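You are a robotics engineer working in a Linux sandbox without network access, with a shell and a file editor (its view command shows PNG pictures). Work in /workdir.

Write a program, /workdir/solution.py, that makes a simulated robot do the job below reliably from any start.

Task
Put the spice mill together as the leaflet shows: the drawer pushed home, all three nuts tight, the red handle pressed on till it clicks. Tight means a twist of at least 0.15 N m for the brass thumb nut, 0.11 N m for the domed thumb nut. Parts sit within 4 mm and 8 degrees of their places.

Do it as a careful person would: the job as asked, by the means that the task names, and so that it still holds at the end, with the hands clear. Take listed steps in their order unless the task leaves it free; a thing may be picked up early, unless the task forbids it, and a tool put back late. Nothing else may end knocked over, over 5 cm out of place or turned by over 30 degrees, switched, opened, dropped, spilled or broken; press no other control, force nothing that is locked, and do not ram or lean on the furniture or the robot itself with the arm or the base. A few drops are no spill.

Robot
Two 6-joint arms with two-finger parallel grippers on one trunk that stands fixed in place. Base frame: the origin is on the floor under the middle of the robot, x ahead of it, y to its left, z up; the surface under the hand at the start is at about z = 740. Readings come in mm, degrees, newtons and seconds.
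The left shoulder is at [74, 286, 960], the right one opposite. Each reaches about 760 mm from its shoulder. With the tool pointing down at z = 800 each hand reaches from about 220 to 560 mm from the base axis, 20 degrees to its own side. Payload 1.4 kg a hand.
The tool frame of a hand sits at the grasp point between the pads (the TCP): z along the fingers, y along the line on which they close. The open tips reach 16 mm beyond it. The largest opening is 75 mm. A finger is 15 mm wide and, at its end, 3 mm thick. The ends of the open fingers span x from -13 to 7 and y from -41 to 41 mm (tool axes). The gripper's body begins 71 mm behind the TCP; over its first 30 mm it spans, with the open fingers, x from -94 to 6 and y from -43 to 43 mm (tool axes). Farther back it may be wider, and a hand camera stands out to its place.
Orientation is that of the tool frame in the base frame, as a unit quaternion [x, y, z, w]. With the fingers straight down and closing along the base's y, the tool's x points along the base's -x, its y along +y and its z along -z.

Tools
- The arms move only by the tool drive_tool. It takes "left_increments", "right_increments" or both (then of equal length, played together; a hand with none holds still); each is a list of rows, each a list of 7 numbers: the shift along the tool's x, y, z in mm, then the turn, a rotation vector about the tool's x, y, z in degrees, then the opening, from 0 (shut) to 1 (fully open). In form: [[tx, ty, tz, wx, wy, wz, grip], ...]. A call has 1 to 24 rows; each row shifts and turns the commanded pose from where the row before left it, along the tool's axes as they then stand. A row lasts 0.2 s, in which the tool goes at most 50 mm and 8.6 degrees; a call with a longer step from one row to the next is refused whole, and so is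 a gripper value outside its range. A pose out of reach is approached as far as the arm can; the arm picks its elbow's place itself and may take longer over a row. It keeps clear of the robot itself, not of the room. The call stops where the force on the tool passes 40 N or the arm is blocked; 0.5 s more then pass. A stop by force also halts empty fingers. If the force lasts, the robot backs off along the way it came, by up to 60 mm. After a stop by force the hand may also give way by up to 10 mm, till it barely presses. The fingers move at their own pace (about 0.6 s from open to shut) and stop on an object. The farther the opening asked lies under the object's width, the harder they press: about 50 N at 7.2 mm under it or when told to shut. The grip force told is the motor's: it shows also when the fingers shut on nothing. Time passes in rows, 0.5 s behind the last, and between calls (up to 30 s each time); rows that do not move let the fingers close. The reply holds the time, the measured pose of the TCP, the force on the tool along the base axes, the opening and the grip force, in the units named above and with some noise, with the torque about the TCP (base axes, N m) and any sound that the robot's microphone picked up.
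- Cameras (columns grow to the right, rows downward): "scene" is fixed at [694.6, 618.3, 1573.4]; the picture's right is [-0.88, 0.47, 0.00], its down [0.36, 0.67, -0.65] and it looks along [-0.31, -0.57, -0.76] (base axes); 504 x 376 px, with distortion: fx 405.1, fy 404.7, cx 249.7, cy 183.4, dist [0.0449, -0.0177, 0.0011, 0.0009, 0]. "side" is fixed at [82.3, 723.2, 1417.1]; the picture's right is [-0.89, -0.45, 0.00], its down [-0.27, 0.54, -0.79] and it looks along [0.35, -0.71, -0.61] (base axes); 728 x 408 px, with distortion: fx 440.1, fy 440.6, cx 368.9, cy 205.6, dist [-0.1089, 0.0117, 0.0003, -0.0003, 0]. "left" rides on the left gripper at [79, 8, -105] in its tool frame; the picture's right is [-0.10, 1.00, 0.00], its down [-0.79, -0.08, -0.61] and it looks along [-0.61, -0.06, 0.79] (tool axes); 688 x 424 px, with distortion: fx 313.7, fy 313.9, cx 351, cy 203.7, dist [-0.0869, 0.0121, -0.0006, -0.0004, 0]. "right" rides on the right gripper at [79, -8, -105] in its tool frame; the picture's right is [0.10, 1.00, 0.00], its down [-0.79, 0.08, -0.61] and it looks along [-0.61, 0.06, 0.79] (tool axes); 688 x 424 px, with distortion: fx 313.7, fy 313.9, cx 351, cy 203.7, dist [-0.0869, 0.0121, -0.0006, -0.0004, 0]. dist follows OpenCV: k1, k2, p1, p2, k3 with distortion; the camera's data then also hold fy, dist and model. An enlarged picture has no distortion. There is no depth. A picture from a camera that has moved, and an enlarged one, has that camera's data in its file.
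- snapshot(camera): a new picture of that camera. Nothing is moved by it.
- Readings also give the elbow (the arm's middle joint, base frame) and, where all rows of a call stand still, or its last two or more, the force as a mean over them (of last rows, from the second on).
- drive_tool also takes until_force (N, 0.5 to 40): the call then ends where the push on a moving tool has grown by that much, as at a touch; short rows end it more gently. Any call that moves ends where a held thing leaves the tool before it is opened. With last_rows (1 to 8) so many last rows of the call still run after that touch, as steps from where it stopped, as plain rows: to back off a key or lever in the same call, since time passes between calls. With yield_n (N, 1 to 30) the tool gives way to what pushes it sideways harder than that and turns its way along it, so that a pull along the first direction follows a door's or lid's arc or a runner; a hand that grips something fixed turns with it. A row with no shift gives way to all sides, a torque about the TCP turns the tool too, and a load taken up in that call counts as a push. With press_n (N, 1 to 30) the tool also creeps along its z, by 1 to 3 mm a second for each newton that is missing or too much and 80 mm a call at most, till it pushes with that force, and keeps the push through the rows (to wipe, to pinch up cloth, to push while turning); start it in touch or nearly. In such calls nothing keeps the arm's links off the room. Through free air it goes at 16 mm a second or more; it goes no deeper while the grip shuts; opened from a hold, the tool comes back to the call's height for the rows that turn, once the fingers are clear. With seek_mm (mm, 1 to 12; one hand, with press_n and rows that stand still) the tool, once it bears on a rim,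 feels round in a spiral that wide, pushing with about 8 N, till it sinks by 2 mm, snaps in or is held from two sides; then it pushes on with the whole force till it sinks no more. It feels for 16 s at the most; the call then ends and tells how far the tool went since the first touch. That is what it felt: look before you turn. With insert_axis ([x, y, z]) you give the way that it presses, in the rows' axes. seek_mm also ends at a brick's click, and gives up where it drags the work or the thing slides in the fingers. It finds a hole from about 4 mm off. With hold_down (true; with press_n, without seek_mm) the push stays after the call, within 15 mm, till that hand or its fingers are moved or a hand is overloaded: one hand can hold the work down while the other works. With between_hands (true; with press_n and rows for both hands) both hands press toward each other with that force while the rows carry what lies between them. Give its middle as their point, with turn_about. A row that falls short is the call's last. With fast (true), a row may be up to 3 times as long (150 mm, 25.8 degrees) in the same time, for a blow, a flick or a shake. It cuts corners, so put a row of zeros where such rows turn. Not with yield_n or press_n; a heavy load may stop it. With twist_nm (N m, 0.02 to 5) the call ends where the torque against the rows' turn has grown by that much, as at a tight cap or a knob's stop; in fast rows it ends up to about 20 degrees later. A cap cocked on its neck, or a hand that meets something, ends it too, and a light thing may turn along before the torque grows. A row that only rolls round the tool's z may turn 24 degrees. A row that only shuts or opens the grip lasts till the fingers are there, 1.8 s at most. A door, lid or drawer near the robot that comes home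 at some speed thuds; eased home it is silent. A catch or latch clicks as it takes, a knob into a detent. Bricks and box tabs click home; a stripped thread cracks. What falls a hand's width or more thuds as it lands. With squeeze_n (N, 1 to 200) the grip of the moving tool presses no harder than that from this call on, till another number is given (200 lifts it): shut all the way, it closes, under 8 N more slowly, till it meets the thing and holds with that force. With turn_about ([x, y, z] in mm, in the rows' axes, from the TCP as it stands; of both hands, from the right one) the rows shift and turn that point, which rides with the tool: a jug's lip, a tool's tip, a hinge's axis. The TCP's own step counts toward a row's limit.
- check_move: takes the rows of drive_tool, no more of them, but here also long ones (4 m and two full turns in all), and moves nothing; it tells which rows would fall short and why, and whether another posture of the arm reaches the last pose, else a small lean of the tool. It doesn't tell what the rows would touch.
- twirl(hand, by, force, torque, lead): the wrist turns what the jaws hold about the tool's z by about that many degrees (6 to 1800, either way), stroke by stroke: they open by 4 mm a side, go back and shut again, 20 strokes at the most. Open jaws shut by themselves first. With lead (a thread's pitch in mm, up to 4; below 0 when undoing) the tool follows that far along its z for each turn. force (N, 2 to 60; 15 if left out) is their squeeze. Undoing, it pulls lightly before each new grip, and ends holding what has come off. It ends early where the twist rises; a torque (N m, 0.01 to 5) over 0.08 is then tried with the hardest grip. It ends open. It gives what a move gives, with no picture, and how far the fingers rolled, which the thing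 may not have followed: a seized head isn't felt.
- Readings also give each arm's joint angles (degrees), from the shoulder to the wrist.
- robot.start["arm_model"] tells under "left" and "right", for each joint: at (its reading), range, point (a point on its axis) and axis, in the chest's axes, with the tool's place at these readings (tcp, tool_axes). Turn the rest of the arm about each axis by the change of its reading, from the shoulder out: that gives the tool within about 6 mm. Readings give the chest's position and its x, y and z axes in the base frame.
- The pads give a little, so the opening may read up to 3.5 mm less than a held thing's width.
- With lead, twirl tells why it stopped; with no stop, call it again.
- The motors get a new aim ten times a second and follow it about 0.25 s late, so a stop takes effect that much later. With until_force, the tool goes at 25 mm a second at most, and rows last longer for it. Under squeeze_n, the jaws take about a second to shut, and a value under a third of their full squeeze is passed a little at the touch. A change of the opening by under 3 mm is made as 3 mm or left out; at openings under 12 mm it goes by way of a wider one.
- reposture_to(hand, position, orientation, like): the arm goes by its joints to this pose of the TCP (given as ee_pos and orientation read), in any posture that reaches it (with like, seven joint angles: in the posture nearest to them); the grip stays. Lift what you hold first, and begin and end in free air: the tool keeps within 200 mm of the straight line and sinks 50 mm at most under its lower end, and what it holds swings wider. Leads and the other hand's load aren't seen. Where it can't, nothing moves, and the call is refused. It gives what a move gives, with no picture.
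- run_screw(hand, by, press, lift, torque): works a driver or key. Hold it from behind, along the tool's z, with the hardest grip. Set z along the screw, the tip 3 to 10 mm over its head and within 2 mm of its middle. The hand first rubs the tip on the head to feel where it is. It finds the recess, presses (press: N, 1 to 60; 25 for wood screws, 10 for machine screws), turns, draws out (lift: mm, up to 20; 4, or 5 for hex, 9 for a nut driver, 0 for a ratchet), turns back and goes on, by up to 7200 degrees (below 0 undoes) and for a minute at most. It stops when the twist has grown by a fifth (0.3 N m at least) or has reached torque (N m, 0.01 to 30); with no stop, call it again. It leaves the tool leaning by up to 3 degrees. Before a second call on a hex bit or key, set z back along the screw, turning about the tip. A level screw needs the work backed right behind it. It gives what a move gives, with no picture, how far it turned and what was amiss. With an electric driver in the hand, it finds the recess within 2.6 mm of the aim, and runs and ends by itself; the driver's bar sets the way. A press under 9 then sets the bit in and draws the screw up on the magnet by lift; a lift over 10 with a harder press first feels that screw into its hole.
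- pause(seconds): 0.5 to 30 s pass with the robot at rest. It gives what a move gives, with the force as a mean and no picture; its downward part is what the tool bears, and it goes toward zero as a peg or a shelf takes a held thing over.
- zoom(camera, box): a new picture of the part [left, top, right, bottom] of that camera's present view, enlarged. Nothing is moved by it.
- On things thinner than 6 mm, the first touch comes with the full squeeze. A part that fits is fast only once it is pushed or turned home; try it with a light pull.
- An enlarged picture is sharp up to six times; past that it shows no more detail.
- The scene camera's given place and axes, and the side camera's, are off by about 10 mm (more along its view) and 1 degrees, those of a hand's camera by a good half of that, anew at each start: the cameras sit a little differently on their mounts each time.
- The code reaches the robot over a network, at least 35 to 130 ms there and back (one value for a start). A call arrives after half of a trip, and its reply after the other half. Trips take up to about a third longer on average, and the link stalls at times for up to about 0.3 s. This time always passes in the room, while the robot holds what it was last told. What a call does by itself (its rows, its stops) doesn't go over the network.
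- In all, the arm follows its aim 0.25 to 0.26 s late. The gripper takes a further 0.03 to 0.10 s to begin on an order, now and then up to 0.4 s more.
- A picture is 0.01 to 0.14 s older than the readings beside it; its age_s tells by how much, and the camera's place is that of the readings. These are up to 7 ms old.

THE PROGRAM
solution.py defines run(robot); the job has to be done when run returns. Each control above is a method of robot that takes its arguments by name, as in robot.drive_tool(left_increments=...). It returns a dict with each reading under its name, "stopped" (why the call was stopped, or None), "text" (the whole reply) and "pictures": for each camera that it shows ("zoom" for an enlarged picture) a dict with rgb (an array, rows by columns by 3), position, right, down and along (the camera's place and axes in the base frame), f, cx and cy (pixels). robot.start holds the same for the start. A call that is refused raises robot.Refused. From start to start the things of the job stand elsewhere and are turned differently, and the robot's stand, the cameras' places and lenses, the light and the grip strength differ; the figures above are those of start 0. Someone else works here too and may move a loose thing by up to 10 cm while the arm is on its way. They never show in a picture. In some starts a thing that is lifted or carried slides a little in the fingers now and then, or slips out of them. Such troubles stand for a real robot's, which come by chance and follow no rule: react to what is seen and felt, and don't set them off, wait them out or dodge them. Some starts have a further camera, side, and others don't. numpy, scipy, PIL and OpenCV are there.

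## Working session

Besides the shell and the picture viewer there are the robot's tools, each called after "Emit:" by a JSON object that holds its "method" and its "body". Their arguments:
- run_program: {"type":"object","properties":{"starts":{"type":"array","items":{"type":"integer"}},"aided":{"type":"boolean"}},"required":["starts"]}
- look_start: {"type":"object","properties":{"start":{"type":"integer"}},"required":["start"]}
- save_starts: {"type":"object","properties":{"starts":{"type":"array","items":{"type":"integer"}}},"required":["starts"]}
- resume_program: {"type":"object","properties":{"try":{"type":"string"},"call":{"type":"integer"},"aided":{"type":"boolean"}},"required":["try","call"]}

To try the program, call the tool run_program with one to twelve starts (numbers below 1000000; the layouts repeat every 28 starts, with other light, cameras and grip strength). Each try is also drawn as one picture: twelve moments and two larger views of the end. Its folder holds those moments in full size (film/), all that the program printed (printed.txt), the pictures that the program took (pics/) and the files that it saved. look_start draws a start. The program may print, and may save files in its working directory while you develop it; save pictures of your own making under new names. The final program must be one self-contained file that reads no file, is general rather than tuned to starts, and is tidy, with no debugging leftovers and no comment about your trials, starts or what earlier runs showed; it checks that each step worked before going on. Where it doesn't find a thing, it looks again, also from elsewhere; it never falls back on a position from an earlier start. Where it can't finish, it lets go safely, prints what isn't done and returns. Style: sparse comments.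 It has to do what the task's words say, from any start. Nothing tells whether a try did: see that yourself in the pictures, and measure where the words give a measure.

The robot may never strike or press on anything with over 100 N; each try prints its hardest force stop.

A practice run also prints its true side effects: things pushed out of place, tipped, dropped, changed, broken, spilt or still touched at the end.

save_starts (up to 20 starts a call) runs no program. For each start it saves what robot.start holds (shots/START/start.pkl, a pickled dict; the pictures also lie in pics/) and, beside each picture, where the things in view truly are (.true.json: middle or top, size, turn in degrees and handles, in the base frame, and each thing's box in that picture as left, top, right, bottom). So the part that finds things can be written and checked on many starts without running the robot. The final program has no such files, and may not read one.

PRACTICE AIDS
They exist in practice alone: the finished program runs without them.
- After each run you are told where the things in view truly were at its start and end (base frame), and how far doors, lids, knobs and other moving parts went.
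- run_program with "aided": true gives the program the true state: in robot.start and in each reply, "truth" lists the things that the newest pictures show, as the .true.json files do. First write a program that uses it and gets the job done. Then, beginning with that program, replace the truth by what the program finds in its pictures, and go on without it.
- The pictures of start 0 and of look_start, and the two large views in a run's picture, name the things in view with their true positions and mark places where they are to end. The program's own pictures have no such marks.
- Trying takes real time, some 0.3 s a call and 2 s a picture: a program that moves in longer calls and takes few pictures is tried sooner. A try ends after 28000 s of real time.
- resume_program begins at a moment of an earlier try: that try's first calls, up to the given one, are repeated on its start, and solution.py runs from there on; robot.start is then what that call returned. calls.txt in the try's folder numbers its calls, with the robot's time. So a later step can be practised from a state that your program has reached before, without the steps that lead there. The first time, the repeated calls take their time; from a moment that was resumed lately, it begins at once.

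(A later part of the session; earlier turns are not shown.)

Emit:
{"method": "run_program", "body": {"starts": [93,94,95,96,97,98,99,100,101,104,105,119], "aided": true}}

```text
start 93: the program ran to its end; ended at 2231 s after 1216 calls; force stops 0; side effects: mill knob on the floor; picture: runs/038_start93/film.png
truly, at the start (base frame, mm): wooden mill body middle [524.0, -67.0, 790.0], turned -90.0 degrees; mill drawer middle [433.0, -460.0, 771.0], turned 85.0 degrees; ring burr middle [320.0, 149.0, 759.0], turned -84.0 degrees; burr spindle middle [589.0, 130.0, 814.0], turned -90.0 degrees; iron hopper middle [635.0, 274.0, 775.0], turned -128.0 degrees; washer middle [379.0, 215.0, 759.0], turned -90.0 degrees; washer middle [379.0, 275.0, 759.0], turned -90.0 degrees; white spacer middle [521.0, -215.0, 756.0], turned 131.0 degrees; brass setting wheel middle [632.0, -448.0, 754.0], turned 100.0 degrees; iron crank middle [514.0, -307.0, 771.0], turned -90.0 degrees; brass thumb nut middle [493.0, 189.0, 760.0], turned -120.0 degrees; brass thumb nut middle [365.0, 11.0, 750.0], turned -50.0 degrees; domed thumb nut middle [306.0, -313.0, 751.0], turned 129.0 degrees; red crank handle middle [622.0, -335.0, 763.0], turned 31.0 degrees; green parts board middle [489.0, -355.0, 749.0], turned -90.0 degrees; cream parts board middle [489.0, 235.0, 760.0], turned -90.0 degrees
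truly, at the end (base frame, mm): wooden mill body middle [381.0, -84.0, 790.0], turned -96.0 degrees; mill drawer middle [354.0, -81.0, 773.0], turned -96.0 degrees; ring burr middle [380.0, -85.0, 814.0], turned -59.0 degrees; burr spindle middle [380.0, -85.0, 854.0], turned 172.0 degrees; iron hopper middle [380.0, -85.0, 841.0], turned 129.0 degrees; washer middle [331.0, -26.0, 821.0], turned -171.0 degrees; washer middle [428.0, -144.0, 821.0], turned -156.0 degrees; white spacer middle [380.0, -85.0, 872.0], turned 60.0 degrees; brass setting wheel middle [380.0, -86.0, 883.0], turned 130.0 degrees; iron crank middle [374.0, -128.0, 896.0], turned -99.0 degrees; brass thumb nut middle [331.0, -25.0, 833.0], turned 170.0 degrees; brass thumb nut middle [428.0, -143.0, 833.0], turned -72.0 degrees; domed thumb nut middle [380.0, -86.0, 915.0], turned -174.0 degrees; red crank handle middle [-594.0, -896.0, 16.0], turned 90.0 degrees; green parts board middle [489.0, -355.0, 749.0], turned -90.0 degrees; cream parts board middle [489.0, 235.0, 760.0], turned -90.0 degrees
Trouble: the handle is not on its seat
Trouble: the handle is not on its seat
Trouble: the handle does not go down
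Trouble: the handle is not where it was
Trouble: the handle is not on its seat
Trouble: the handle is not on its seat
Trouble: the handle is not on its seat
Not done: press the handle on; turn the crank to its place; check the drawer and clear the hands

start 94: the program ran to its end; ended at 1552 s after 781 calls; force stops 0; side effects: none; picture: runs/038_start94/film.png
truly, at the start (base frame, mm): wooden mill body middle [538.0, -240.0, 790.0], turned -83.0 degrees; mill drawer middle [397.0, -622.0, 771.0], turned -21.0 degrees; ring burr middle [434.0, 215.0, 764.0], turned -2.0 degrees; burr spindle middle [589.0, -20.0, 814.0], turned -90.0 degrees; iron hopper middle [534.0, 120.0, 775.0], turned 0.0 degrees; washer middle [379.0, 65.0, 759.0], turned -90.0 degrees; washer middle [379.0, 125.0, 759.0], turned -90.0 degrees; white spacer middle [647.0, -443.0, 746.0], turned -76.0 degrees; brass setting wheel middle [433.0, -422.0, 754.0], turned -90.0 degrees; iron crank middle [492.0, -453.0, 771.0], turned -87.0 degrees; brass thumb nut middle [310.0, -172.0, 750.0], turned -19.0 degrees; brass thumb nut middle [421.0, -148.0, 750.0], turned -133.0 degrees; domed thumb nut middle [371.0, -368.0, 761.0], turned -87.0 degrees; red crank handle middle [556.0, -625.0, 763.0], turned -8.0 degrees; cream parts board middle [489.0, 85.0, 760.0], turned -90.0 degrees; green parts board middle [470.0, -502.0, 749.0], turned -87.0 degrees
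truly, at the end (base frame, mm): wooden mill body middle [369.0, -155.0, 790.0], turned -90.0 degrees; mill drawer middle [341.0, -155.0, 773.0], turned -90.0 degrees; ring burr middle [368.0, -155.0, 814.0], turned -64.0 degrees; burr spindle middle [369.0, -156.0, 854.0], turned -150.0 degrees; iron hopper middle [369.0, -156.0, 841.0], turned -45.0 degrees; washer middle [422.0, -210.0, 821.0], turned -90.0 degrees; washer middle [314.0, -101.0, 821.0], turned -165.0 degrees; white spacer middle [369.0, -156.0, 872.0], turned -66.0 degrees; brass setting wheel middle [369.0, -157.0, 883.0], turned -56.0 degrees; iron crank middle [370.0, -200.0, 896.0], turned -90.0 degrees; brass thumb nut middle [314.0, -101.0, 833.0], turned -41.0 degrees; brass thumb nut middle [422.0, -209.0, 833.0], turned -168.0 degrees; domed thumb nut middle [370.0, -157.0, 915.0], turned -96.0 degrees; red crank handle middle [370.0, -246.0, 903.0], turned 51.0 degrees; green parts board middle [470.0, -502.0, 749.0], turned -87.0 degrees
The mill is put together.

start 95: the program ran to its end; ended at 1417 s after 737 calls; force stops 0; side effects: none; picture: runs/038_start95/film.png
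truly, at the start (base frame, mm): wooden mill body middle [524.0, -196.0, 790.0], turned -96.0 degrees; mill drawer middle [450.0, -618.0, 771.0], turned 101.0 degrees; ring burr middle [394.0, -264.0, 754.0], turned -28.0 degrees; burr spindle middle [589.0, -15.0, 814.0], turned -91.0 degrees; iron hopper middle [523.0, 144.0, 775.0], turned 5.0 degrees; washer middle [380.0, 73.0, 759.0], turned -91.0 degrees; washer middle [381.0, 133.0, 759.0], turned -91.0 degrees; white spacer middle [550.0, -640.0, 756.0], turned -91.0 degrees; brass setting wheel middle [581.0, -431.0, 754.0], turned -33.0 degrees; iron crank middle [514.0, -457.0, 771.0], turned -90.0 degrees; brass thumb nut middle [511.0, -87.0, 750.0], turned 7.0 degrees; domed thumb nut middle [303.0, -229.0, 751.0], turned 83.0 degrees; red crank handle middle [582.0, -546.0, 763.0], turned 117.0 degrees; green parts board middle [489.0, -505.0, 749.0], turned -90.0 degrees; cream parts board middle [491.0, 92.0, 760.0], turned -91.0 degrees
truly, at the end (base frame, mm): wooden mill body middle [379.0, -150.0, 790.0], turned -91.0 degrees; mill drawer middle [352.0, -150.0, 773.0], turned -91.0 degrees; ring burr middle [379.0, -150.0, 814.0], turned -14.0 degrees; burr spindle middle [379.0, -151.0, 854.0], turned -152.0 degrees; iron hopper middle [379.0, -150.0, 841.0], turned -46.0 degrees; washer middle [430.0, -205.0, 821.0], turned -91.0 degrees; washer middle [326.0, -95.0, 821.0], turned -151.0 degrees; white spacer middle [379.0, -151.0, 872.0], turned -7.0 degrees; brass setting wheel middle [380.0, -151.0, 883.0], turned -1.0 degrees; iron crank middle [380.0, -194.0, 896.0], turned -91.0 degrees; brass thumb nut middle [326.0, -95.0, 833.0], turned 47.0 degrees; brass thumb nut middle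 [431.0, -205.0, 833.0], turned -72.0 degrees; domed thumb nut middle [380.0, -152.0, 915.0], turned -1.0 degrees; red crank handle middle [379.0, -240.0, 903.0], turned 172.0 degrees; green parts board middle [489.0, -505.0, 749.0], turned -90.0 degrees
Trouble: the second brass nut is not where it was
The mill is put together.

start 96: the program ran to its end; ended at 1571 s after 767 calls; force stops 0; side effects: none; picture: runs/038_start96/film.png
truly, at the start (base frame, mm): wooden mill body middle [487.0, -19.0, 790.0], turned -83.0 degrees; mill drawer middle [322.0, -434.0, 771.0], turned 27.0 degrees; ring burr middle [430.0, 211.0, 764.0], turned -100.0 degrees; burr spindle middle [539.0, 180.0, 814.0], turned -90.0 degrees; iron hopper middle [576.0, 317.0, 775.0], turned -84.0 degrees; washer middle [329.0, 265.0, 759.0], turned -90.0 degrees; washer middle [329.0, 325.0, 759.0], turned -90.0 degrees; white spacer middle [316.0, 42.0, 746.0], turned 130.0 degrees; brass setting wheel middle [557.0, -261.0, 754.0], turned -71.0 degrees; iron crank middle [446.0, -254.0, 771.0], turned -91.0 degrees; brass thumb nut middle [335.0, -6.0, 750.0], turned -88.0 degrees; brass thumb nut middle [272.0, 243.0, 750.0], turned -114.0 degrees; domed thumb nut middle [349.0, -271.0, 761.0], turned -13.0 degrees; red crank handle middle [464.0, -556.0, 753.0], turned -82.0 degrees; green parts board middle [420.0, -301.0, 749.0], turned -91.0 degrees; cream parts board middle [439.0, 285.0, 760.0], turned -90.0 degrees
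truly, at the end (base frame, mm): wooden mill body middle [361.0, -59.0, 790.0], turned -94.0 degrees; mill drawer middle [335.0, -56.0, 773.0], turned -94.0 degrees; ring burr middle [361.0, -59.0, 814.0], turned -135.0 degrees; burr spindle middle [361.0, -59.0, 854.0], turned 174.0 degrees; iron hopper middle [361.0, -59.0, 841.0], turned -49.0 degrees; washer middle [311.0, -1.0, 821.0], turned -154.0 degrees; washer middle [409.0, -117.0, 821.0], turned 161.0 degrees; white spacer middle [361.0, -59.0, 872.0], turned 120.0 degrees; brass setting wheel middle [361.0, -60.0, 883.0], turned -47.0 degrees; iron crank middle [358.0, -103.0, 896.0], turned -95.0 degrees; brass thumb nut middle [410.0, -117.0, 833.0], turned -162.0 degrees; brass thumb nut middle [311.0, -1.0, 833.0], turned -95.0 degrees; domed thumb nut middle [362.0, -61.0, 915.0], turned -44.0 degrees; red crank handle middle [354.0, -149.0, 903.0], turned -144.0 degrees; green parts board middle [420.0, -301.0, 749.0], turned -91.0 degrees; cream parts board middle [439.0, 285.0, 760.0], turned -90.0 degrees
The mill is put together.

start 97: the program ran to its end; ended at 1518 s after 761 calls; force stops 0; side effects: none; picture: runs/038_start97/film.png
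truly, at the start (base frame, mm): wooden mill body middle [552.0, -146.0, 790.0], turned -101.0 degrees; mill drawer middle [413.0, -411.0, 771.0], turned -22.0 degrees; ring burr middle [557.0, 261.0, 764.0], turned -125.0 degrees; burr spindle middle [589.0, 30.0, 814.0], turned -90.0 degrees; iron hopper middle [534.0, 170.0, 775.0], turned 0.0 degrees; washer middle [379.0, 115.0, 759.0], turned -90.0 degrees; washer middle [379.0, 175.0, 759.0], turned -90.0 degrees; white spacer middle [636.0, -383.0, 756.0], turned 152.0 degrees; brass setting wheel middle [346.0, -96.0, 744.0], turned 17.0 degrees; iron crank middle [511.0, -408.0, 771.0], turned -91.0 degrees; brass thumb nut middle [572.0, 78.0, 760.0], turned 10.0 degrees; brass thumb nut middle [408.0, -45.0, 750.0], turned 163.0 degrees; domed thumb nut middle [405.0, -241.0, 751.0], turned -33.0 degrees; red crank handle middle [587.0, -266.0, 753.0], turned 106.0 degrees; green parts board middle [486.0, -455.0, 749.0], turned -91.0 degrees; cream parts board middle [489.0, 135.0, 760.0], turned -90.0 degrees
truly, at the end (base frame, mm): wooden mill body middle [379.0, -98.0, 790.0], turned -93.0 degrees; mill drawer middle [351.0, -97.0, 773.0], turned -93.0 degrees; ring burr middle [378.0, -98.0, 814.0], turned -142.0 degrees; burr spindle middle [378.0, -99.0, 855.0], turned 177.0 degrees; iron hopper middle [378.0, -99.0, 841.0], turned -48.0 degrees; washer middle [326.0, -42.0, 821.0], turned -137.0 degrees; washer middle [430.0, -154.0, 821.0], turned -122.0 degrees; white spacer middle [377.0, -99.0, 872.0], turned -152.0 degrees; brass setting wheel middle [377.0, -100.0, 883.0], turned -3.0 degrees; iron crank middle [375.0, -143.0, 896.0], turned -94.0 degrees; brass thumb nut middle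 [326.0, -41.0, 833.0], turned -30.0 degrees; brass thumb nut middle [429.0, -154.0, 833.0], turned 110.0 degrees; domed thumb nut middle [378.0, -101.0, 915.0], turned 178.0 degrees; red crank handle middle [372.0, -189.0, 902.0], turned -82.0 degrees; green parts board middle [486.0, -455.0, 749.0], turned -91.0 degrees
Trouble: the handle does not go down
The mill is put together.

start 98: the program ran to its end; ended at 1658 s after 813 calls; force stops 0; side effects: none; picture: runs/038_start98/film.png
truly, at the start (base frame, mm): wooden mill body middle [506.0, -183.0, 790.0], turned -84.0 degrees; mill drawer middle [581.0, -541.0, 771.0], turned 85.0 degrees; ring burr middle [480.0, 23.0, 764.0], turned 17.0 degrees; burr spindle middle [541.0, 37.0, 814.0], turned -89.0 degrees; iron hopper middle [450.0, 232.0, 775.0], turned 35.0 degrees; washer middle [330.0, 120.0, 759.0], turned -89.0 degrees; washer middle [330.0, 180.0, 759.0], turned -89.0 degrees; white spacer middle [361.0, -113.0, 746.0], turned -130.0 degrees; brass setting wheel middle [311.0, -60.0, 744.0], turned 83.0 degrees; iron crank middle [452.0, -412.0, 771.0], turned -90.0 degrees; brass thumb nut middle [468.0, -46.0, 750.0], turned -127.0 degrees; brass thumb nut middle [419.0, 76.0, 760.0], turned 42.0 degrees; domed thumb nut middle [287.0, -425.0, 761.0], turned 15.0 degrees; red crank handle middle [275.0, -266.0, 753.0], turned 26.0 degrees; green parts board middle [427.0, -459.0, 749.0], turned -90.0 degrees; cream parts board middle [440.0, 141.0, 760.0], turned -89.0 degrees
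truly, at the end (base frame, mm): wooden mill body middle [318.0, -93.0, 790.0], turned -92.0 degrees; mill drawer middle [290.0, -93.0, 773.0], turned -91.0 degrees; ring burr middle [316.0, -94.0, 814.0], turned -90.0 degrees; burr spindle middle [317.0, -94.0, 854.0], turned 177.0 degrees; iron hopper middle [317.0, -94.0, 841.0], turned -46.0 degrees; washer middle [264.0, -38.0, 821.0], turned -47.0 degrees; washer middle [369.0, -149.0, 821.0], turned -121.0 degrees; white spacer middle [317.0, -95.0, 872.0], turned -121.0 degrees; brass setting wheel middle [317.0, -95.0, 883.0], turned 89.0 degrees; iron crank middle [314.0, -138.0, 896.0], turned -93.0 degrees; brass thumb nut middle [369.0, -149.0, 833.0], turned -146.0 degrees; brass thumb nut middle [264.0, -38.0, 833.0], turned 25.0 degrees; domed thumb nut middle [316.0, -96.0, 915.0], turned 40.0 degrees; red crank handle middle [312.0, -184.0, 902.0], turned -62.0 degrees; green parts board middle [427.0, -459.0, 749.0], turned -90.0 degrees; cream parts board middle [440.0, 141.0, 760.0], turned -89.0 degrees
The mill is put together.

start 99: the program ran to its end; ended at 1654 s after 827 calls; force stops 0; side effects: none; picture: runs/038_start99/film.png
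truly, at the start (base frame, mm): wooden mill body middle [483.0, -138.0, 790.0], turned -104.0 degrees; mill drawer middle [328.0, -486.0, 771.0], turned 5.0 degrees; ring burr middle [599.0, 108.0, 761.0], turned -109.0 degrees; burr spindle middle [539.0, 30.0, 814.0], turned -90.0 degrees; iron hopper middle [465.0, 170.0, 775.0], turned 108.0 degrees; washer middle [329.0, 115.0, 759.0], turned -90.0 degrees; washer middle [329.0, 175.0, 759.0], turned -90.0 degrees; white spacer middle [262.0, -382.0, 746.0], turned -68.0 degrees; brass setting wheel middle [558.0, -580.0, 754.0], turned -160.0 degrees; iron crank middle [464.0, -407.0, 771.0], turned -90.0 degrees; brass thumb nut middle [265.0, -52.0, 750.0], turned -78.0 degrees; brass thumb nut middle [292.0, -191.0, 750.0], turned 11.0 degrees; domed thumb nut middle [251.0, -137.0, 751.0], turned 36.0 degrees; red crank handle middle [522.0, -367.0, 763.0], turned -179.0 degrees; cream parts board middle [439.0, 135.0, 760.0], turned -90.0 degrees; green parts board middle [439.0, -455.0, 749.0], turned -90.0 degrees
truly, at the end (base frame, mm): wooden mill body middle [327.0, -94.0, 790.0], turned -95.0 degrees; mill drawer middle [299.0, -91.0, 773.0], turned -95.0 degrees; ring burr middle [326.0, -94.0, 814.0], turned 170.0 degrees; burr spindle middle [326.0, -94.0, 854.0], turned 174.0 degrees; iron hopper middle [327.0, -94.0, 841.0], turned 130.0 degrees; washer middle [276.0, -36.0, 821.0], turned -125.0 degrees; washer middle [375.0, -152.0, 821.0], turned -140.0 degrees; white spacer middle [326.0, -94.0, 872.0], turned 71.0 degrees; brass setting wheel middle [326.0, -95.0, 883.0], turned -79.0 degrees; iron crank middle [323.0, -137.0, 896.0], turned -95.0 degrees; brass thumb nut middle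 [277.0, -36.0, 833.0], turned -114.0 degrees; brass thumb nut middle [376.0, -152.0, 833.0], turned -45.0 degrees; domed thumb nut middle [327.0, -95.0, 915.0], turned -26.0 degrees; red crank handle middle [318.0, -183.0, 903.0], turned -92.0 degrees; green parts board middle [439.0, -455.0, 749.0], turned -90.0 degrees; cream parts board middle [438.0, 135.0, 760.0], turned -90.0 degrees
The mill is put together.

start 100: the program ran to its end; ended at 1511 s after 771 calls; force stops 0; side effects: none; picture: runs/038_start100/film.png
truly, at the start (base frame, mm): wooden mill body middle [491.0, -111.0, 790.0], turned -63.0 degrees; mill drawer middle [384.0, -513.0, 771.0], turned -126.0 degrees; ring burr middle [270.0, 147.0, 759.0], turned 26.0 degrees; burr spindle middle [539.0, 80.0, 814.0], turned -90.0 degrees; iron hopper middle [554.0, 281.0, 775.0], turned -28.0 degrees; washer middle [329.0, 165.0, 759.0], turned -90.0 degrees; washer middle [329.0, 225.0, 759.0], turned -90.0 degrees; white spacer middle [356.0, -27.0, 746.0], turned -11.0 degrees; brass setting wheel middle [350.0, -136.0, 744.0], turned -29.0 degrees; iron crank middle [464.0, -357.0, 771.0], turned -90.0 degrees; brass thumb nut middle [294.0, 271.0, 760.0], turned 1.0 degrees; brass thumb nut middle [421.0, 223.0, 760.0], turned -20.0 degrees; domed thumb nut middle [556.0, -318.0, 761.0], turned 69.0 degrees; red crank handle middle [582.0, -502.0, 763.0], turned 150.0 degrees; cream parts board middle [439.0, 185.0, 760.0], turned -90.0 degrees; green parts board middle [439.0, -405.0, 749.0], turned -90.0 degrees
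truly, at the end (base frame, mm): wooden mill body middle [351.0, -74.0, 790.0], turned -87.0 degrees; mill drawer middle [323.0, -76.0, 773.0], turned -87.0 degrees; ring burr middle [350.0, -74.0, 814.0], turned 75.0 degrees; burr spindle middle [350.0, -75.0, 854.0], turned -176.0 degrees; iron hopper middle [350.0, -75.0, 841.0], turned -42.0 degrees; washer middle [293.0, -23.0, 821.0], turned -147.0 degrees; washer middle [407.0, -125.0, 821.0], turned -72.0 degrees; white spacer middle [350.0, -75.0, 872.0], turned -32.0 degrees; brass setting wheel middle [351.0, -76.0, 883.0], turned -62.0 degrees; iron crank middle [354.0, -119.0, 896.0], turned -86.0 degrees; brass thumb nut middle [407.0, -125.0, 833.0], turned -10.0 degrees; brass thumb nut middle [292.0, -23.0, 833.0], turned -85.0 degrees; domed thumb nut middle [351.0, -77.0, 915.0], turned 47.0 degrees; red crank handle middle [358.0, -165.0, 903.0], turned 165.0 degrees; green parts board middle [439.0, -405.0, 749.0], turned -90.0 degrees; cream parts board middle [439.0, 185.0, 760.0], turned -90.0 degrees
Trouble: the wheel is not where it was
Trouble: the left hand was stopped in row 4 (left hand): the held thing left the tool; the commanded pose is now the measured one
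The mill is put together.

start 101: the program ran to its end; ended at 1946 s after 945 calls; force stops 0; side effects: none; picture: runs/038_start101/film.png
truly, at the start (base frame, mm): wooden mill body middle [475.0, 12.0, 790.0], turned -88.0 degrees; mill drawer middle [347.0, -260.0, 771.0], turned -135.0 degrees; ring burr middle [351.0, 34.0, 754.0], turned 1.0 degrees; burr spindle middle [537.0, 188.0, 814.0], turned -92.0 degrees; iron hopper middle [489.0, 388.0, 775.0], turned -23.0 degrees; washer middle [330.0, 280.0, 759.0], turned -92.0 degrees; washer middle [332.0, 340.0, 759.0], turned -92.0 degrees; white spacer middle [474.0, -404.0, 756.0], turned -84.0 degrees; brass setting wheel middle [507.0, -294.0, 754.0], turned 30.0 degrees; iron crank middle [456.0, -231.0, 771.0], turned -94.0 degrees; brass thumb nut middle [497.0, 232.0, 760.0], turned -28.0 degrees; brass thumb nut middle [391.0, 204.0, 760.0], turned 87.0 degrees; domed thumb nut middle [551.0, -180.0, 761.0], turned -40.0 degrees; red crank handle middle [348.0, -130.0, 763.0], turned 11.0 degrees; cream parts board middle [441.0, 296.0, 760.0], turned -92.0 degrees; green parts board middle [427.0, -277.0, 749.0], turned -94.0 degrees
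truly, at the end (base frame, mm): wooden mill body middle [342.0, -34.0, 790.0], turned -93.0 degrees; mill drawer middle [315.0, -31.0, 773.0], turned -93.0 degrees; ring burr middle [324.0, -310.0, 772.0], turned -121.0 degrees; burr spindle middle [516.0, 189.0, 784.0], turned -102.0 degrees; iron hopper middle [489.0, 388.0, 775.0], turned -23.0 degrees; washer middle [330.0, 280.0, 759.0], turned -92.0 degrees; washer middle [332.0, 340.0, 759.0], turned -92.0 degrees; white spacer middle [474.0, -404.0, 756.0], turned -84.0 degrees; brass setting wheel middle [507.0, -294.0, 754.0], turned 30.0 degrees; iron crank middle [456.0, -231.0, 771.0], turned -94.0 degrees; brass thumb nut middle [366.0, 115.0, 750.0], turned -118.0 degrees; brass thumb nut middle [275.0, 116.0, 750.0], turned 26.0 degrees; domed thumb nut middle [551.0, -180.0, 761.0], turned -40.0 degrees; red crank handle middle [402.0, -397.0, 763.0], turned -91.0 degrees; cream parts board middle [441.0, 296.0, 760.0], turned -92.0 degrees; green parts board middle [427.0, -277.0, 749.0], turned -94.0 degrees
Trouble: the left hand was stopped in row 4 (left hand): the held thing left the tool; the commanded pose is now the measured one
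Trouble: the ring burr is not where it was
Trouble: the ring burr is not on its seat
Trouble: the ring burr is not on its seat
Trouble: the spindle does not go down
Trouble: no grip can move the spindle
Trouble: no grip can move the spindle
Trouble: no grip can move the spindle
Trouble: no grip can move the spindle
Trouble: the spindle is not where it was
Trouble: the spindle is not where it was
Not done: put the spindle in; put the hopper on; put the first washer on; put the second washer on; put the first brass nut on; tighten the first brass nut; put the second brass nut on; tighten the second brass nut; put the spacer on; put the wheel on; put the crank on; put the domed nut on; run the domed nut down; tighten the domed nut; press the handle on; turn the crank to its place; check the drawer and clear the hands

start 104: the program ran to its end; ended at 1931 s after 984 calls; force stops 0; side effects: none; picture: runs/038_start104/film.png
truly, at the start (base frame, mm): wooden mill body middle [551.0, -105.0, 790.0], turned -93.0 degrees; mill drawer middle [346.0, -553.0, 770.0], turned -94.0 degrees; ring burr middle [314.0, 136.0, 754.0], turned 55.0 degrees; burr spindle middle [589.0, 80.0, 814.0], turned -90.0 degrees; iron hopper middle [534.0, 319.0, 775.0], turned -161.0 degrees; washer middle [379.0, 165.0, 759.0], turned -90.0 degrees; washer middle [379.0, 225.0, 759.0], turned -90.0 degrees; white spacer middle [479.0, -293.0, 756.0], turned -47.0 degrees; brass setting wheel middle [402.0, -45.0, 744.0], turned 95.0 degrees; iron crank middle [514.0, -359.0, 771.0], turned -94.0 degrees; brass thumb nut middle [342.0, 65.0, 760.0], turned 50.0 degrees; brass thumb nut middle [416.0, -8.0, 750.0], turned -22.0 degrees; domed thumb nut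 middle [561.0, -511.0, 761.0], turned -28.0 degrees; red crank handle middle [573.0, -449.0, 763.0], turned -149.0 degrees; green parts board middle [486.0, -405.0, 749.0], turned -94.0 degrees; cream parts board middle [489.0, 185.0, 760.0], turned -90.0 degrees
truly, at the end (base frame, mm): wooden mill body middle [376.0, -70.0, 790.0], turned -91.0 degrees; mill drawer middle [349.0, -71.0, 773.0], turned -91.0 degrees; ring burr middle [375.0, -71.0, 814.0], turned 54.0 degrees; burr spindle middle [375.0, -71.0, 854.0], turned -121.0 degrees; iron hopper middle [375.0, -71.0, 841.0], turned 134.0 degrees; washer middle [323.0, -16.0, 821.0], turned -121.0 degrees; washer middle [428.0, -126.0, 821.0], turned -151.0 degrees; white spacer middle [478.0, -298.0, 756.0], turned -45.0 degrees; brass setting wheel middle [375.0, -71.0, 871.0], turned 90.0 degrees; iron crank middle [374.0, -114.0, 884.0], turned -91.0 degrees; brass thumb nut middle [428.0, -126.0, 833.0], turned -3.0 degrees; brass thumb nut middle [323.0, -15.0, 833.0], turned -6.0 degrees; domed thumb nut middle [561.0, -512.0, 761.0], turned -28.0 degrees; red crank handle middle [570.0, -446.0, 763.0], turned -148.0 degrees; green parts board middle [486.0, -405.0, 749.0], turned -94.0 degrees; cream parts board middle [489.0, 185.0, 760.0], turned -90.0 degrees
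Trouble: no grip can move the spacer
Trouble: no grip can move the spacer
Trouble: the fingers missed the domed nut
Trouble: the fingers missed the domed nut
Trouble: the fingers missed the domed nut
Trouble: the fingers missed the domed nut
Trouble: the fingers missed the domed nut
Trouble: the fingers missed the domed nut
Trouble: the domed nut is not where it was
Not done: put the domed nut on; run the domed nut down; tighten the domed nut; press the handle on; turn the crank to its place; check the drawer and clear the hands

start 105: the program ran to its end; ended at 1508 s after 778 calls; force stops 0; side effects: none; picture: runs/038_start105/film.png
truly, at the start (base frame, mm): wooden mill body middle [443.0, -235.0, 790.0], turned -94.0 degrees; mill drawer middle [312.0, -584.0, 771.0], turned 107.0 degrees; ring burr middle [215.0, 135.0, 754.0], turned -151.0 degrees; burr spindle middle [489.0, -20.0, 814.0], turned -90.0 degrees; iron hopper middle [409.0, 136.0, 775.0], turned -168.0 degrees; washer middle [279.0, 65.0, 759.0], turned -90.0 degrees; washer middle [279.0, 125.0, 759.0], turned -90.0 degrees; white spacer middle [360.0, -450.0, 756.0], turned -125.0 degrees; brass setting wheel middle [318.0, -258.0, 744.0], turned -51.0 degrees; iron crank middle [414.0, -457.0, 771.0], turned -90.0 degrees; brass thumb nut middle [300.0, -326.0, 750.0], turned -29.0 degrees; brass thumb nut middle [299.0, 3.0, 760.0], turned -178.0 degrees; domed thumb nut middle [206.0, -218.0, 751.0], turned -78.0 degrees; red crank handle middle [332.0, -387.0, 763.0], turned -25.0 degrees; cream parts board middle [389.0, 85.0, 760.0], turned -90.0 degrees; green parts board middle [389.0, -505.0, 749.0], turned -90.0 degrees
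truly, at the end (base frame, mm): wooden mill body middle [274.0, -145.0, 790.0], turned -92.0 degrees; mill drawer middle [247.0, -144.0, 773.0], turned -93.0 degrees; ring burr middle [273.0, -145.0, 814.0], turned -138.0 degrees; burr spindle middle [273.0, -146.0, 854.0], turned -154.0 degrees; iron hopper middle [273.0, -145.0, 841.0], turned 133.0 degrees; washer middle [221.0, -89.0, 821.0], turned -122.0 degrees; washer middle [324.0, -202.0, 821.0], turned -152.0 degrees; white spacer middle [273.0, -146.0, 872.0], turned -70.0 degrees; brass setting wheel middle [273.0, -146.0, 883.0], turned -177.0 degrees; iron crank middle [271.0, -189.0, 896.0], turned -93.0 degrees; brass thumb nut middle [325.0, -201.0, 833.0], turned 21.0 degrees; brass thumb nut middle [222.0, -89.0, 833.0], turned 129.0 degrees; domed thumb nut middle [273.0, -147.0, 915.0], turned 179.0 degrees; red crank handle middle [268.0, -235.0, 903.0], turned -85.0 degrees; green parts board middle [389.0, -505.0, 749.0], turned -90.0 degrees; cream parts board middle [389.0, 85.0, 760.0], turned -90.0 degrees
Trouble: the right hand was stopped in row 5 (right hand): the held thing left the tool; the commanded pose is now the measured one
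The mill is put together.

start 119: the program ran to its end; ended at 1555 s after 782 calls; force stops 0; side effects: none; picture: runs/038_start119/film.png
truly, at the start (base frame, mm): wooden mill body middle [596.0, -133.0, 790.0], turned -91.0 degrees; mill drawer middle [449.0, -529.0, 771.0], turned -46.0 degrees; ring burr middle [510.0, 309.0, 764.0], turned -25.0 degrees; burr spindle middle [642.0, 73.0, 814.0], turned -90.0 degrees; iron hopper middle [677.0, 255.0, 775.0], turned -74.0 degrees; washer middle [432.0, 160.0, 759.0], turned -90.0 degrees; washer middle [432.0, 220.0, 759.0], turned -90.0 degrees; white spacer middle [610.0, -416.0, 756.0], turned 80.0 degrees; brass setting wheel middle [456.0, -405.0, 754.0], turned -121.0 degrees; iron crank middle [555.0, -349.0, 771.0], turned -94.0 degrees; brass thumb nut middle [659.0, -8.0, 750.0], turned -49.0 degrees; brass thumb nut middle [427.0, -166.0, 750.0], turned -5.0 degrees; domed thumb nut middle [482.0, -97.0, 751.0], turned 103.0 degrees; red crank handle middle [505.0, -253.0, 763.0], turned 71.0 degrees; green parts board middle [527.0, -395.0, 749.0], turned -94.0 degrees
truly, at the end (base frame, mm): wooden mill body middle [419.0, -150.0, 790.0], turned -90.0 degrees; mill drawer middle [392.0, -151.0, 773.0], turned -90.0 degrees; ring burr middle [418.0, -151.0, 814.0], turned -102.0 degrees; burr spindle middle [418.0, -151.0, 854.0], turned 178.0 degrees; iron hopper middle [418.0, -151.0, 841.0], turned -45.0 degrees; washer middle [364.0, -96.0, 821.0], turned -151.0 degrees; washer middle [472.0, -204.0, 821.0], turned -105.0 degrees; white spacer middle [418.0, -151.0, 872.0], turned 106.0 degrees; brass setting wheel middle [418.0, -152.0, 883.0], turned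 -103.0 degrees; iron crank middle [418.0, -194.0, 896.0], turned -90.0 degrees; brass thumb nut middle [472.0, -205.0, 833.0], turned -58.0 degrees; brass thumb nut middle [365.0, -96.0, 833.0], turned -11.0 degrees; domed thumb nut middle [418.0, -152.0, 915.0], turned -56.0 degrees; red crank handle middle [418.0, -240.0, 903.0], turned 163.0 degrees; green parts board middle [527.0, -395.0, 749.0], turned -94.0 degrees
Trouble: the right hand was stopped in row 7 (right hand): the held thing left the tool; the commanded pose is now the measured one
The mill is put together.
```

```bash
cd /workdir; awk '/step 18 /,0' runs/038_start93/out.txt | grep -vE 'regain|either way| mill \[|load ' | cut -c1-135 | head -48
```

```text
[664 1286s] ===== step 18 press the handle on
[668 1293s] crank 0.66 -90.5 [  0.36  -0.24 147.33] droop 3.05 3
[668 1293s] route handle right -50 1.47 2.2 True [ 369.47 -168.23  891.74] 1.0
[670 1299s] examine handle [0.69] [ 618.11 -320.55  762.74] [-2.86  5.17  0.9 ] -0.01
[670 1299s] route handle right 270 1.95 0.77 False [ 456.65 -424.28  763.07] 0.0
[672 1314s] examine handle [0.77] [ 619.58 -320.67  762.71] [ 1.48 -0.12 -0.03] -0.01
[677 1323s] pick handle right 270 off [1.21 0.01 0.1 ] width 32.3
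[682 1332s] put down handle right 270 [-0.44  0.99 -0.33] [0.3 0.5 3.2]
[685 1336s] route handle right -50 1.44 2.2 True [ 369.47 -168.23  891.74] 1.0
[687 1339s] examine handle [0.69] [ 443.63 -411.51  763.71] [-0.92  0.12  0.68] -0.0
[692 1348s] pick handle right -50 off [ 0.87 -0.84  0.5 ] width 24.6
[701 1367s] above [-0.35  0.49 18.96]
[702 1369s] sink 8 [ 2.84  0.45 12.24]
[703 1374s] wiggle 2.5 [ 0.29 -0.1  12.69] [-0.3 -1.5  0.7]
[704 1376s] sink 8 [ 2.91 -0.   12.05]
[705 1381s] wiggle 5.0 [-1.75 -1.97  9.79] [-0.9 -2.  -0.8]
[706 1382s] sink 1 [-0.15 -1.17 -0.18]
[711 1391s] crank 0.64 -90.13 [  0.58  -0.03 147.36] droop 5.43 3
[715 1398s] on mill handle 0.63 [ -0.33 -88.51 151.05] [-0.08 -0.38 -0.2 ]
[715 1398s] on mill handle 0.65 [ -0.33 -88.59 151.78] [ 0.14 -0.22  0.08]
[715 1398s] on mill handle 0.63 [ -0.36 -88.65 152.52] [ 0.82 -0.03  0.01]
[715 1398s] TROUBLE Trouble('the handle is not on its seat') check:2224 < fit_handle:2235 < attempt:2273
[719 1403s] crank 0.61 -91.64 [  0.43  -0.18 146.99] droop 3.34 3
[719 1403s] route handle right 10 0.91 0.79 True [ 367.19 -167.63  890.62] 1.0
[721 1406s] examine handle [0.81] [ 368.77 -169.56  904.95] [-0.91 -0.59 -2.75] 1.0
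[725 1413s] pick handle right 10 off [-0.3  -0.12 -0.01] width 24.6
[733 1425s] above [ 0.09 -0.06 18.49]
[734 1427s] sink 8 [-0.21 -0.46  6.  ]
[735 1429s] sink 1 [-0.74 -0.5  -2.1 ]
[740 1434s] crank 0.63 -90.46 [  0.49   0.06 146.91] droop 5.22 3
[744 1441s] on mill handle 0.65 [ -1.58 -88.71 151.31] [ 0.38 -1.22 -0.26]
[744 1441s] on mill handle 0.65 [ -1.6  -88.75 151.7 ] [ 0.52 -1.09 -0.47]
[744 1441s] on mill handle 0.63 [ -1.66 -88.86 152.68] [ 1.23 -0.73 -0.22]
[744 1441s] TROUBLE Trouble('the handle is not on its seat') check:2224 < fit_handle:2235 < attempt:2273
[748 1448s] crank 0.51 -92.18 [  0.18   0.16 147.19] droop 5.78 3
[748 1448s] route handle right 10 0.91 0.85 True [ 366.03 -166.62  887.3 ] 0.99
[750 1455s] examine handle [0.83] [ 367.68 -169.79  904.95] [-2.1  -0.69 -2.65] 1.0
[755 1464s] pick handle right 10 off [-0.06  0.28  0.38] width 24.6
[763 1477s] above [-0.47  0.52 19.53]
[766 1482s] above [ 0.38 -0.15 17.75]
[767 1484s] sink 8 [ 2.61  0.54 15.06]
[768 1489s] wiggle 2.5 [-0.06 -0.17 16.1 ] [-1.  -2.3  1. ]
[769 1491s] sink 8 [ 2.11 -0.08 14.86]
[770 1496s] wiggle 5.0 [-1.79 -0.35 16.18] [-1.3 -0.8  2.3]
[771 1497s] sink 8 [-0.15 -0.39 14.81]
[772 1499s] TROUBLE Trouble('the handle does not go down') lower:2213 < fit_handle:2233 < attempt:2273
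[779 1508s] put down handle right 10 [ 1.25 -0.46 12.06] [ 0.5 -1.4  9.8]
[781 1510s] >> drive_tool heard: thud
```

```bash
cd /workdir; ls; wc -l src/*.py; cat mk.sh; cat dev/full.py; cat sum.sh
```

```text
__pycache__
dev
dm.py
mk.sh
mont.py
pics
runs
shots
show.sh
solution.py
src
start0
sum.sh
tt.py
   444 src/a_core.py
   113 src/b_calib.py
   173 src/c_fit.py
   174 src/d_shapes.py
   239 src/e_bench.py
   268 src/f_find.py
   210 src/f_sight.py
   164 src/g_handle.py
   511 src/h_job.py
  2296 total
#!/bin/sh
cd /workdir; cat src/*.py dev/rec.py dev/aid.py dev/dbg.py dev/$1.py > solution.py; python3 -m py_compile solution.py
def run(robot):
    _pk.dump(dict(robot.start),open('start.pkl','wb'))
    robot=_LOG[1]=Recorder(robot)
    try: Assembler(robot).work()
    except Exception: note(_tb.format_exc());print('CRASH')
#!/bin/sh
for d in runs/$1_start*; do echo "## $d $(grep '=====' $d/out.txt | tail -1 | cut -c1-60) | $(tail -1 $d/printed.txt | cut -c1-60)"; grep -E 'TROUBLE|Error|thud|crack' $d/out.txt | sed 's/TROUBLE Trouble//; s/; the commanded.*one//; s/:[0-9]*//g; s/ < attempt//' | cut -c1-150 | head -${2:-8}; done
```

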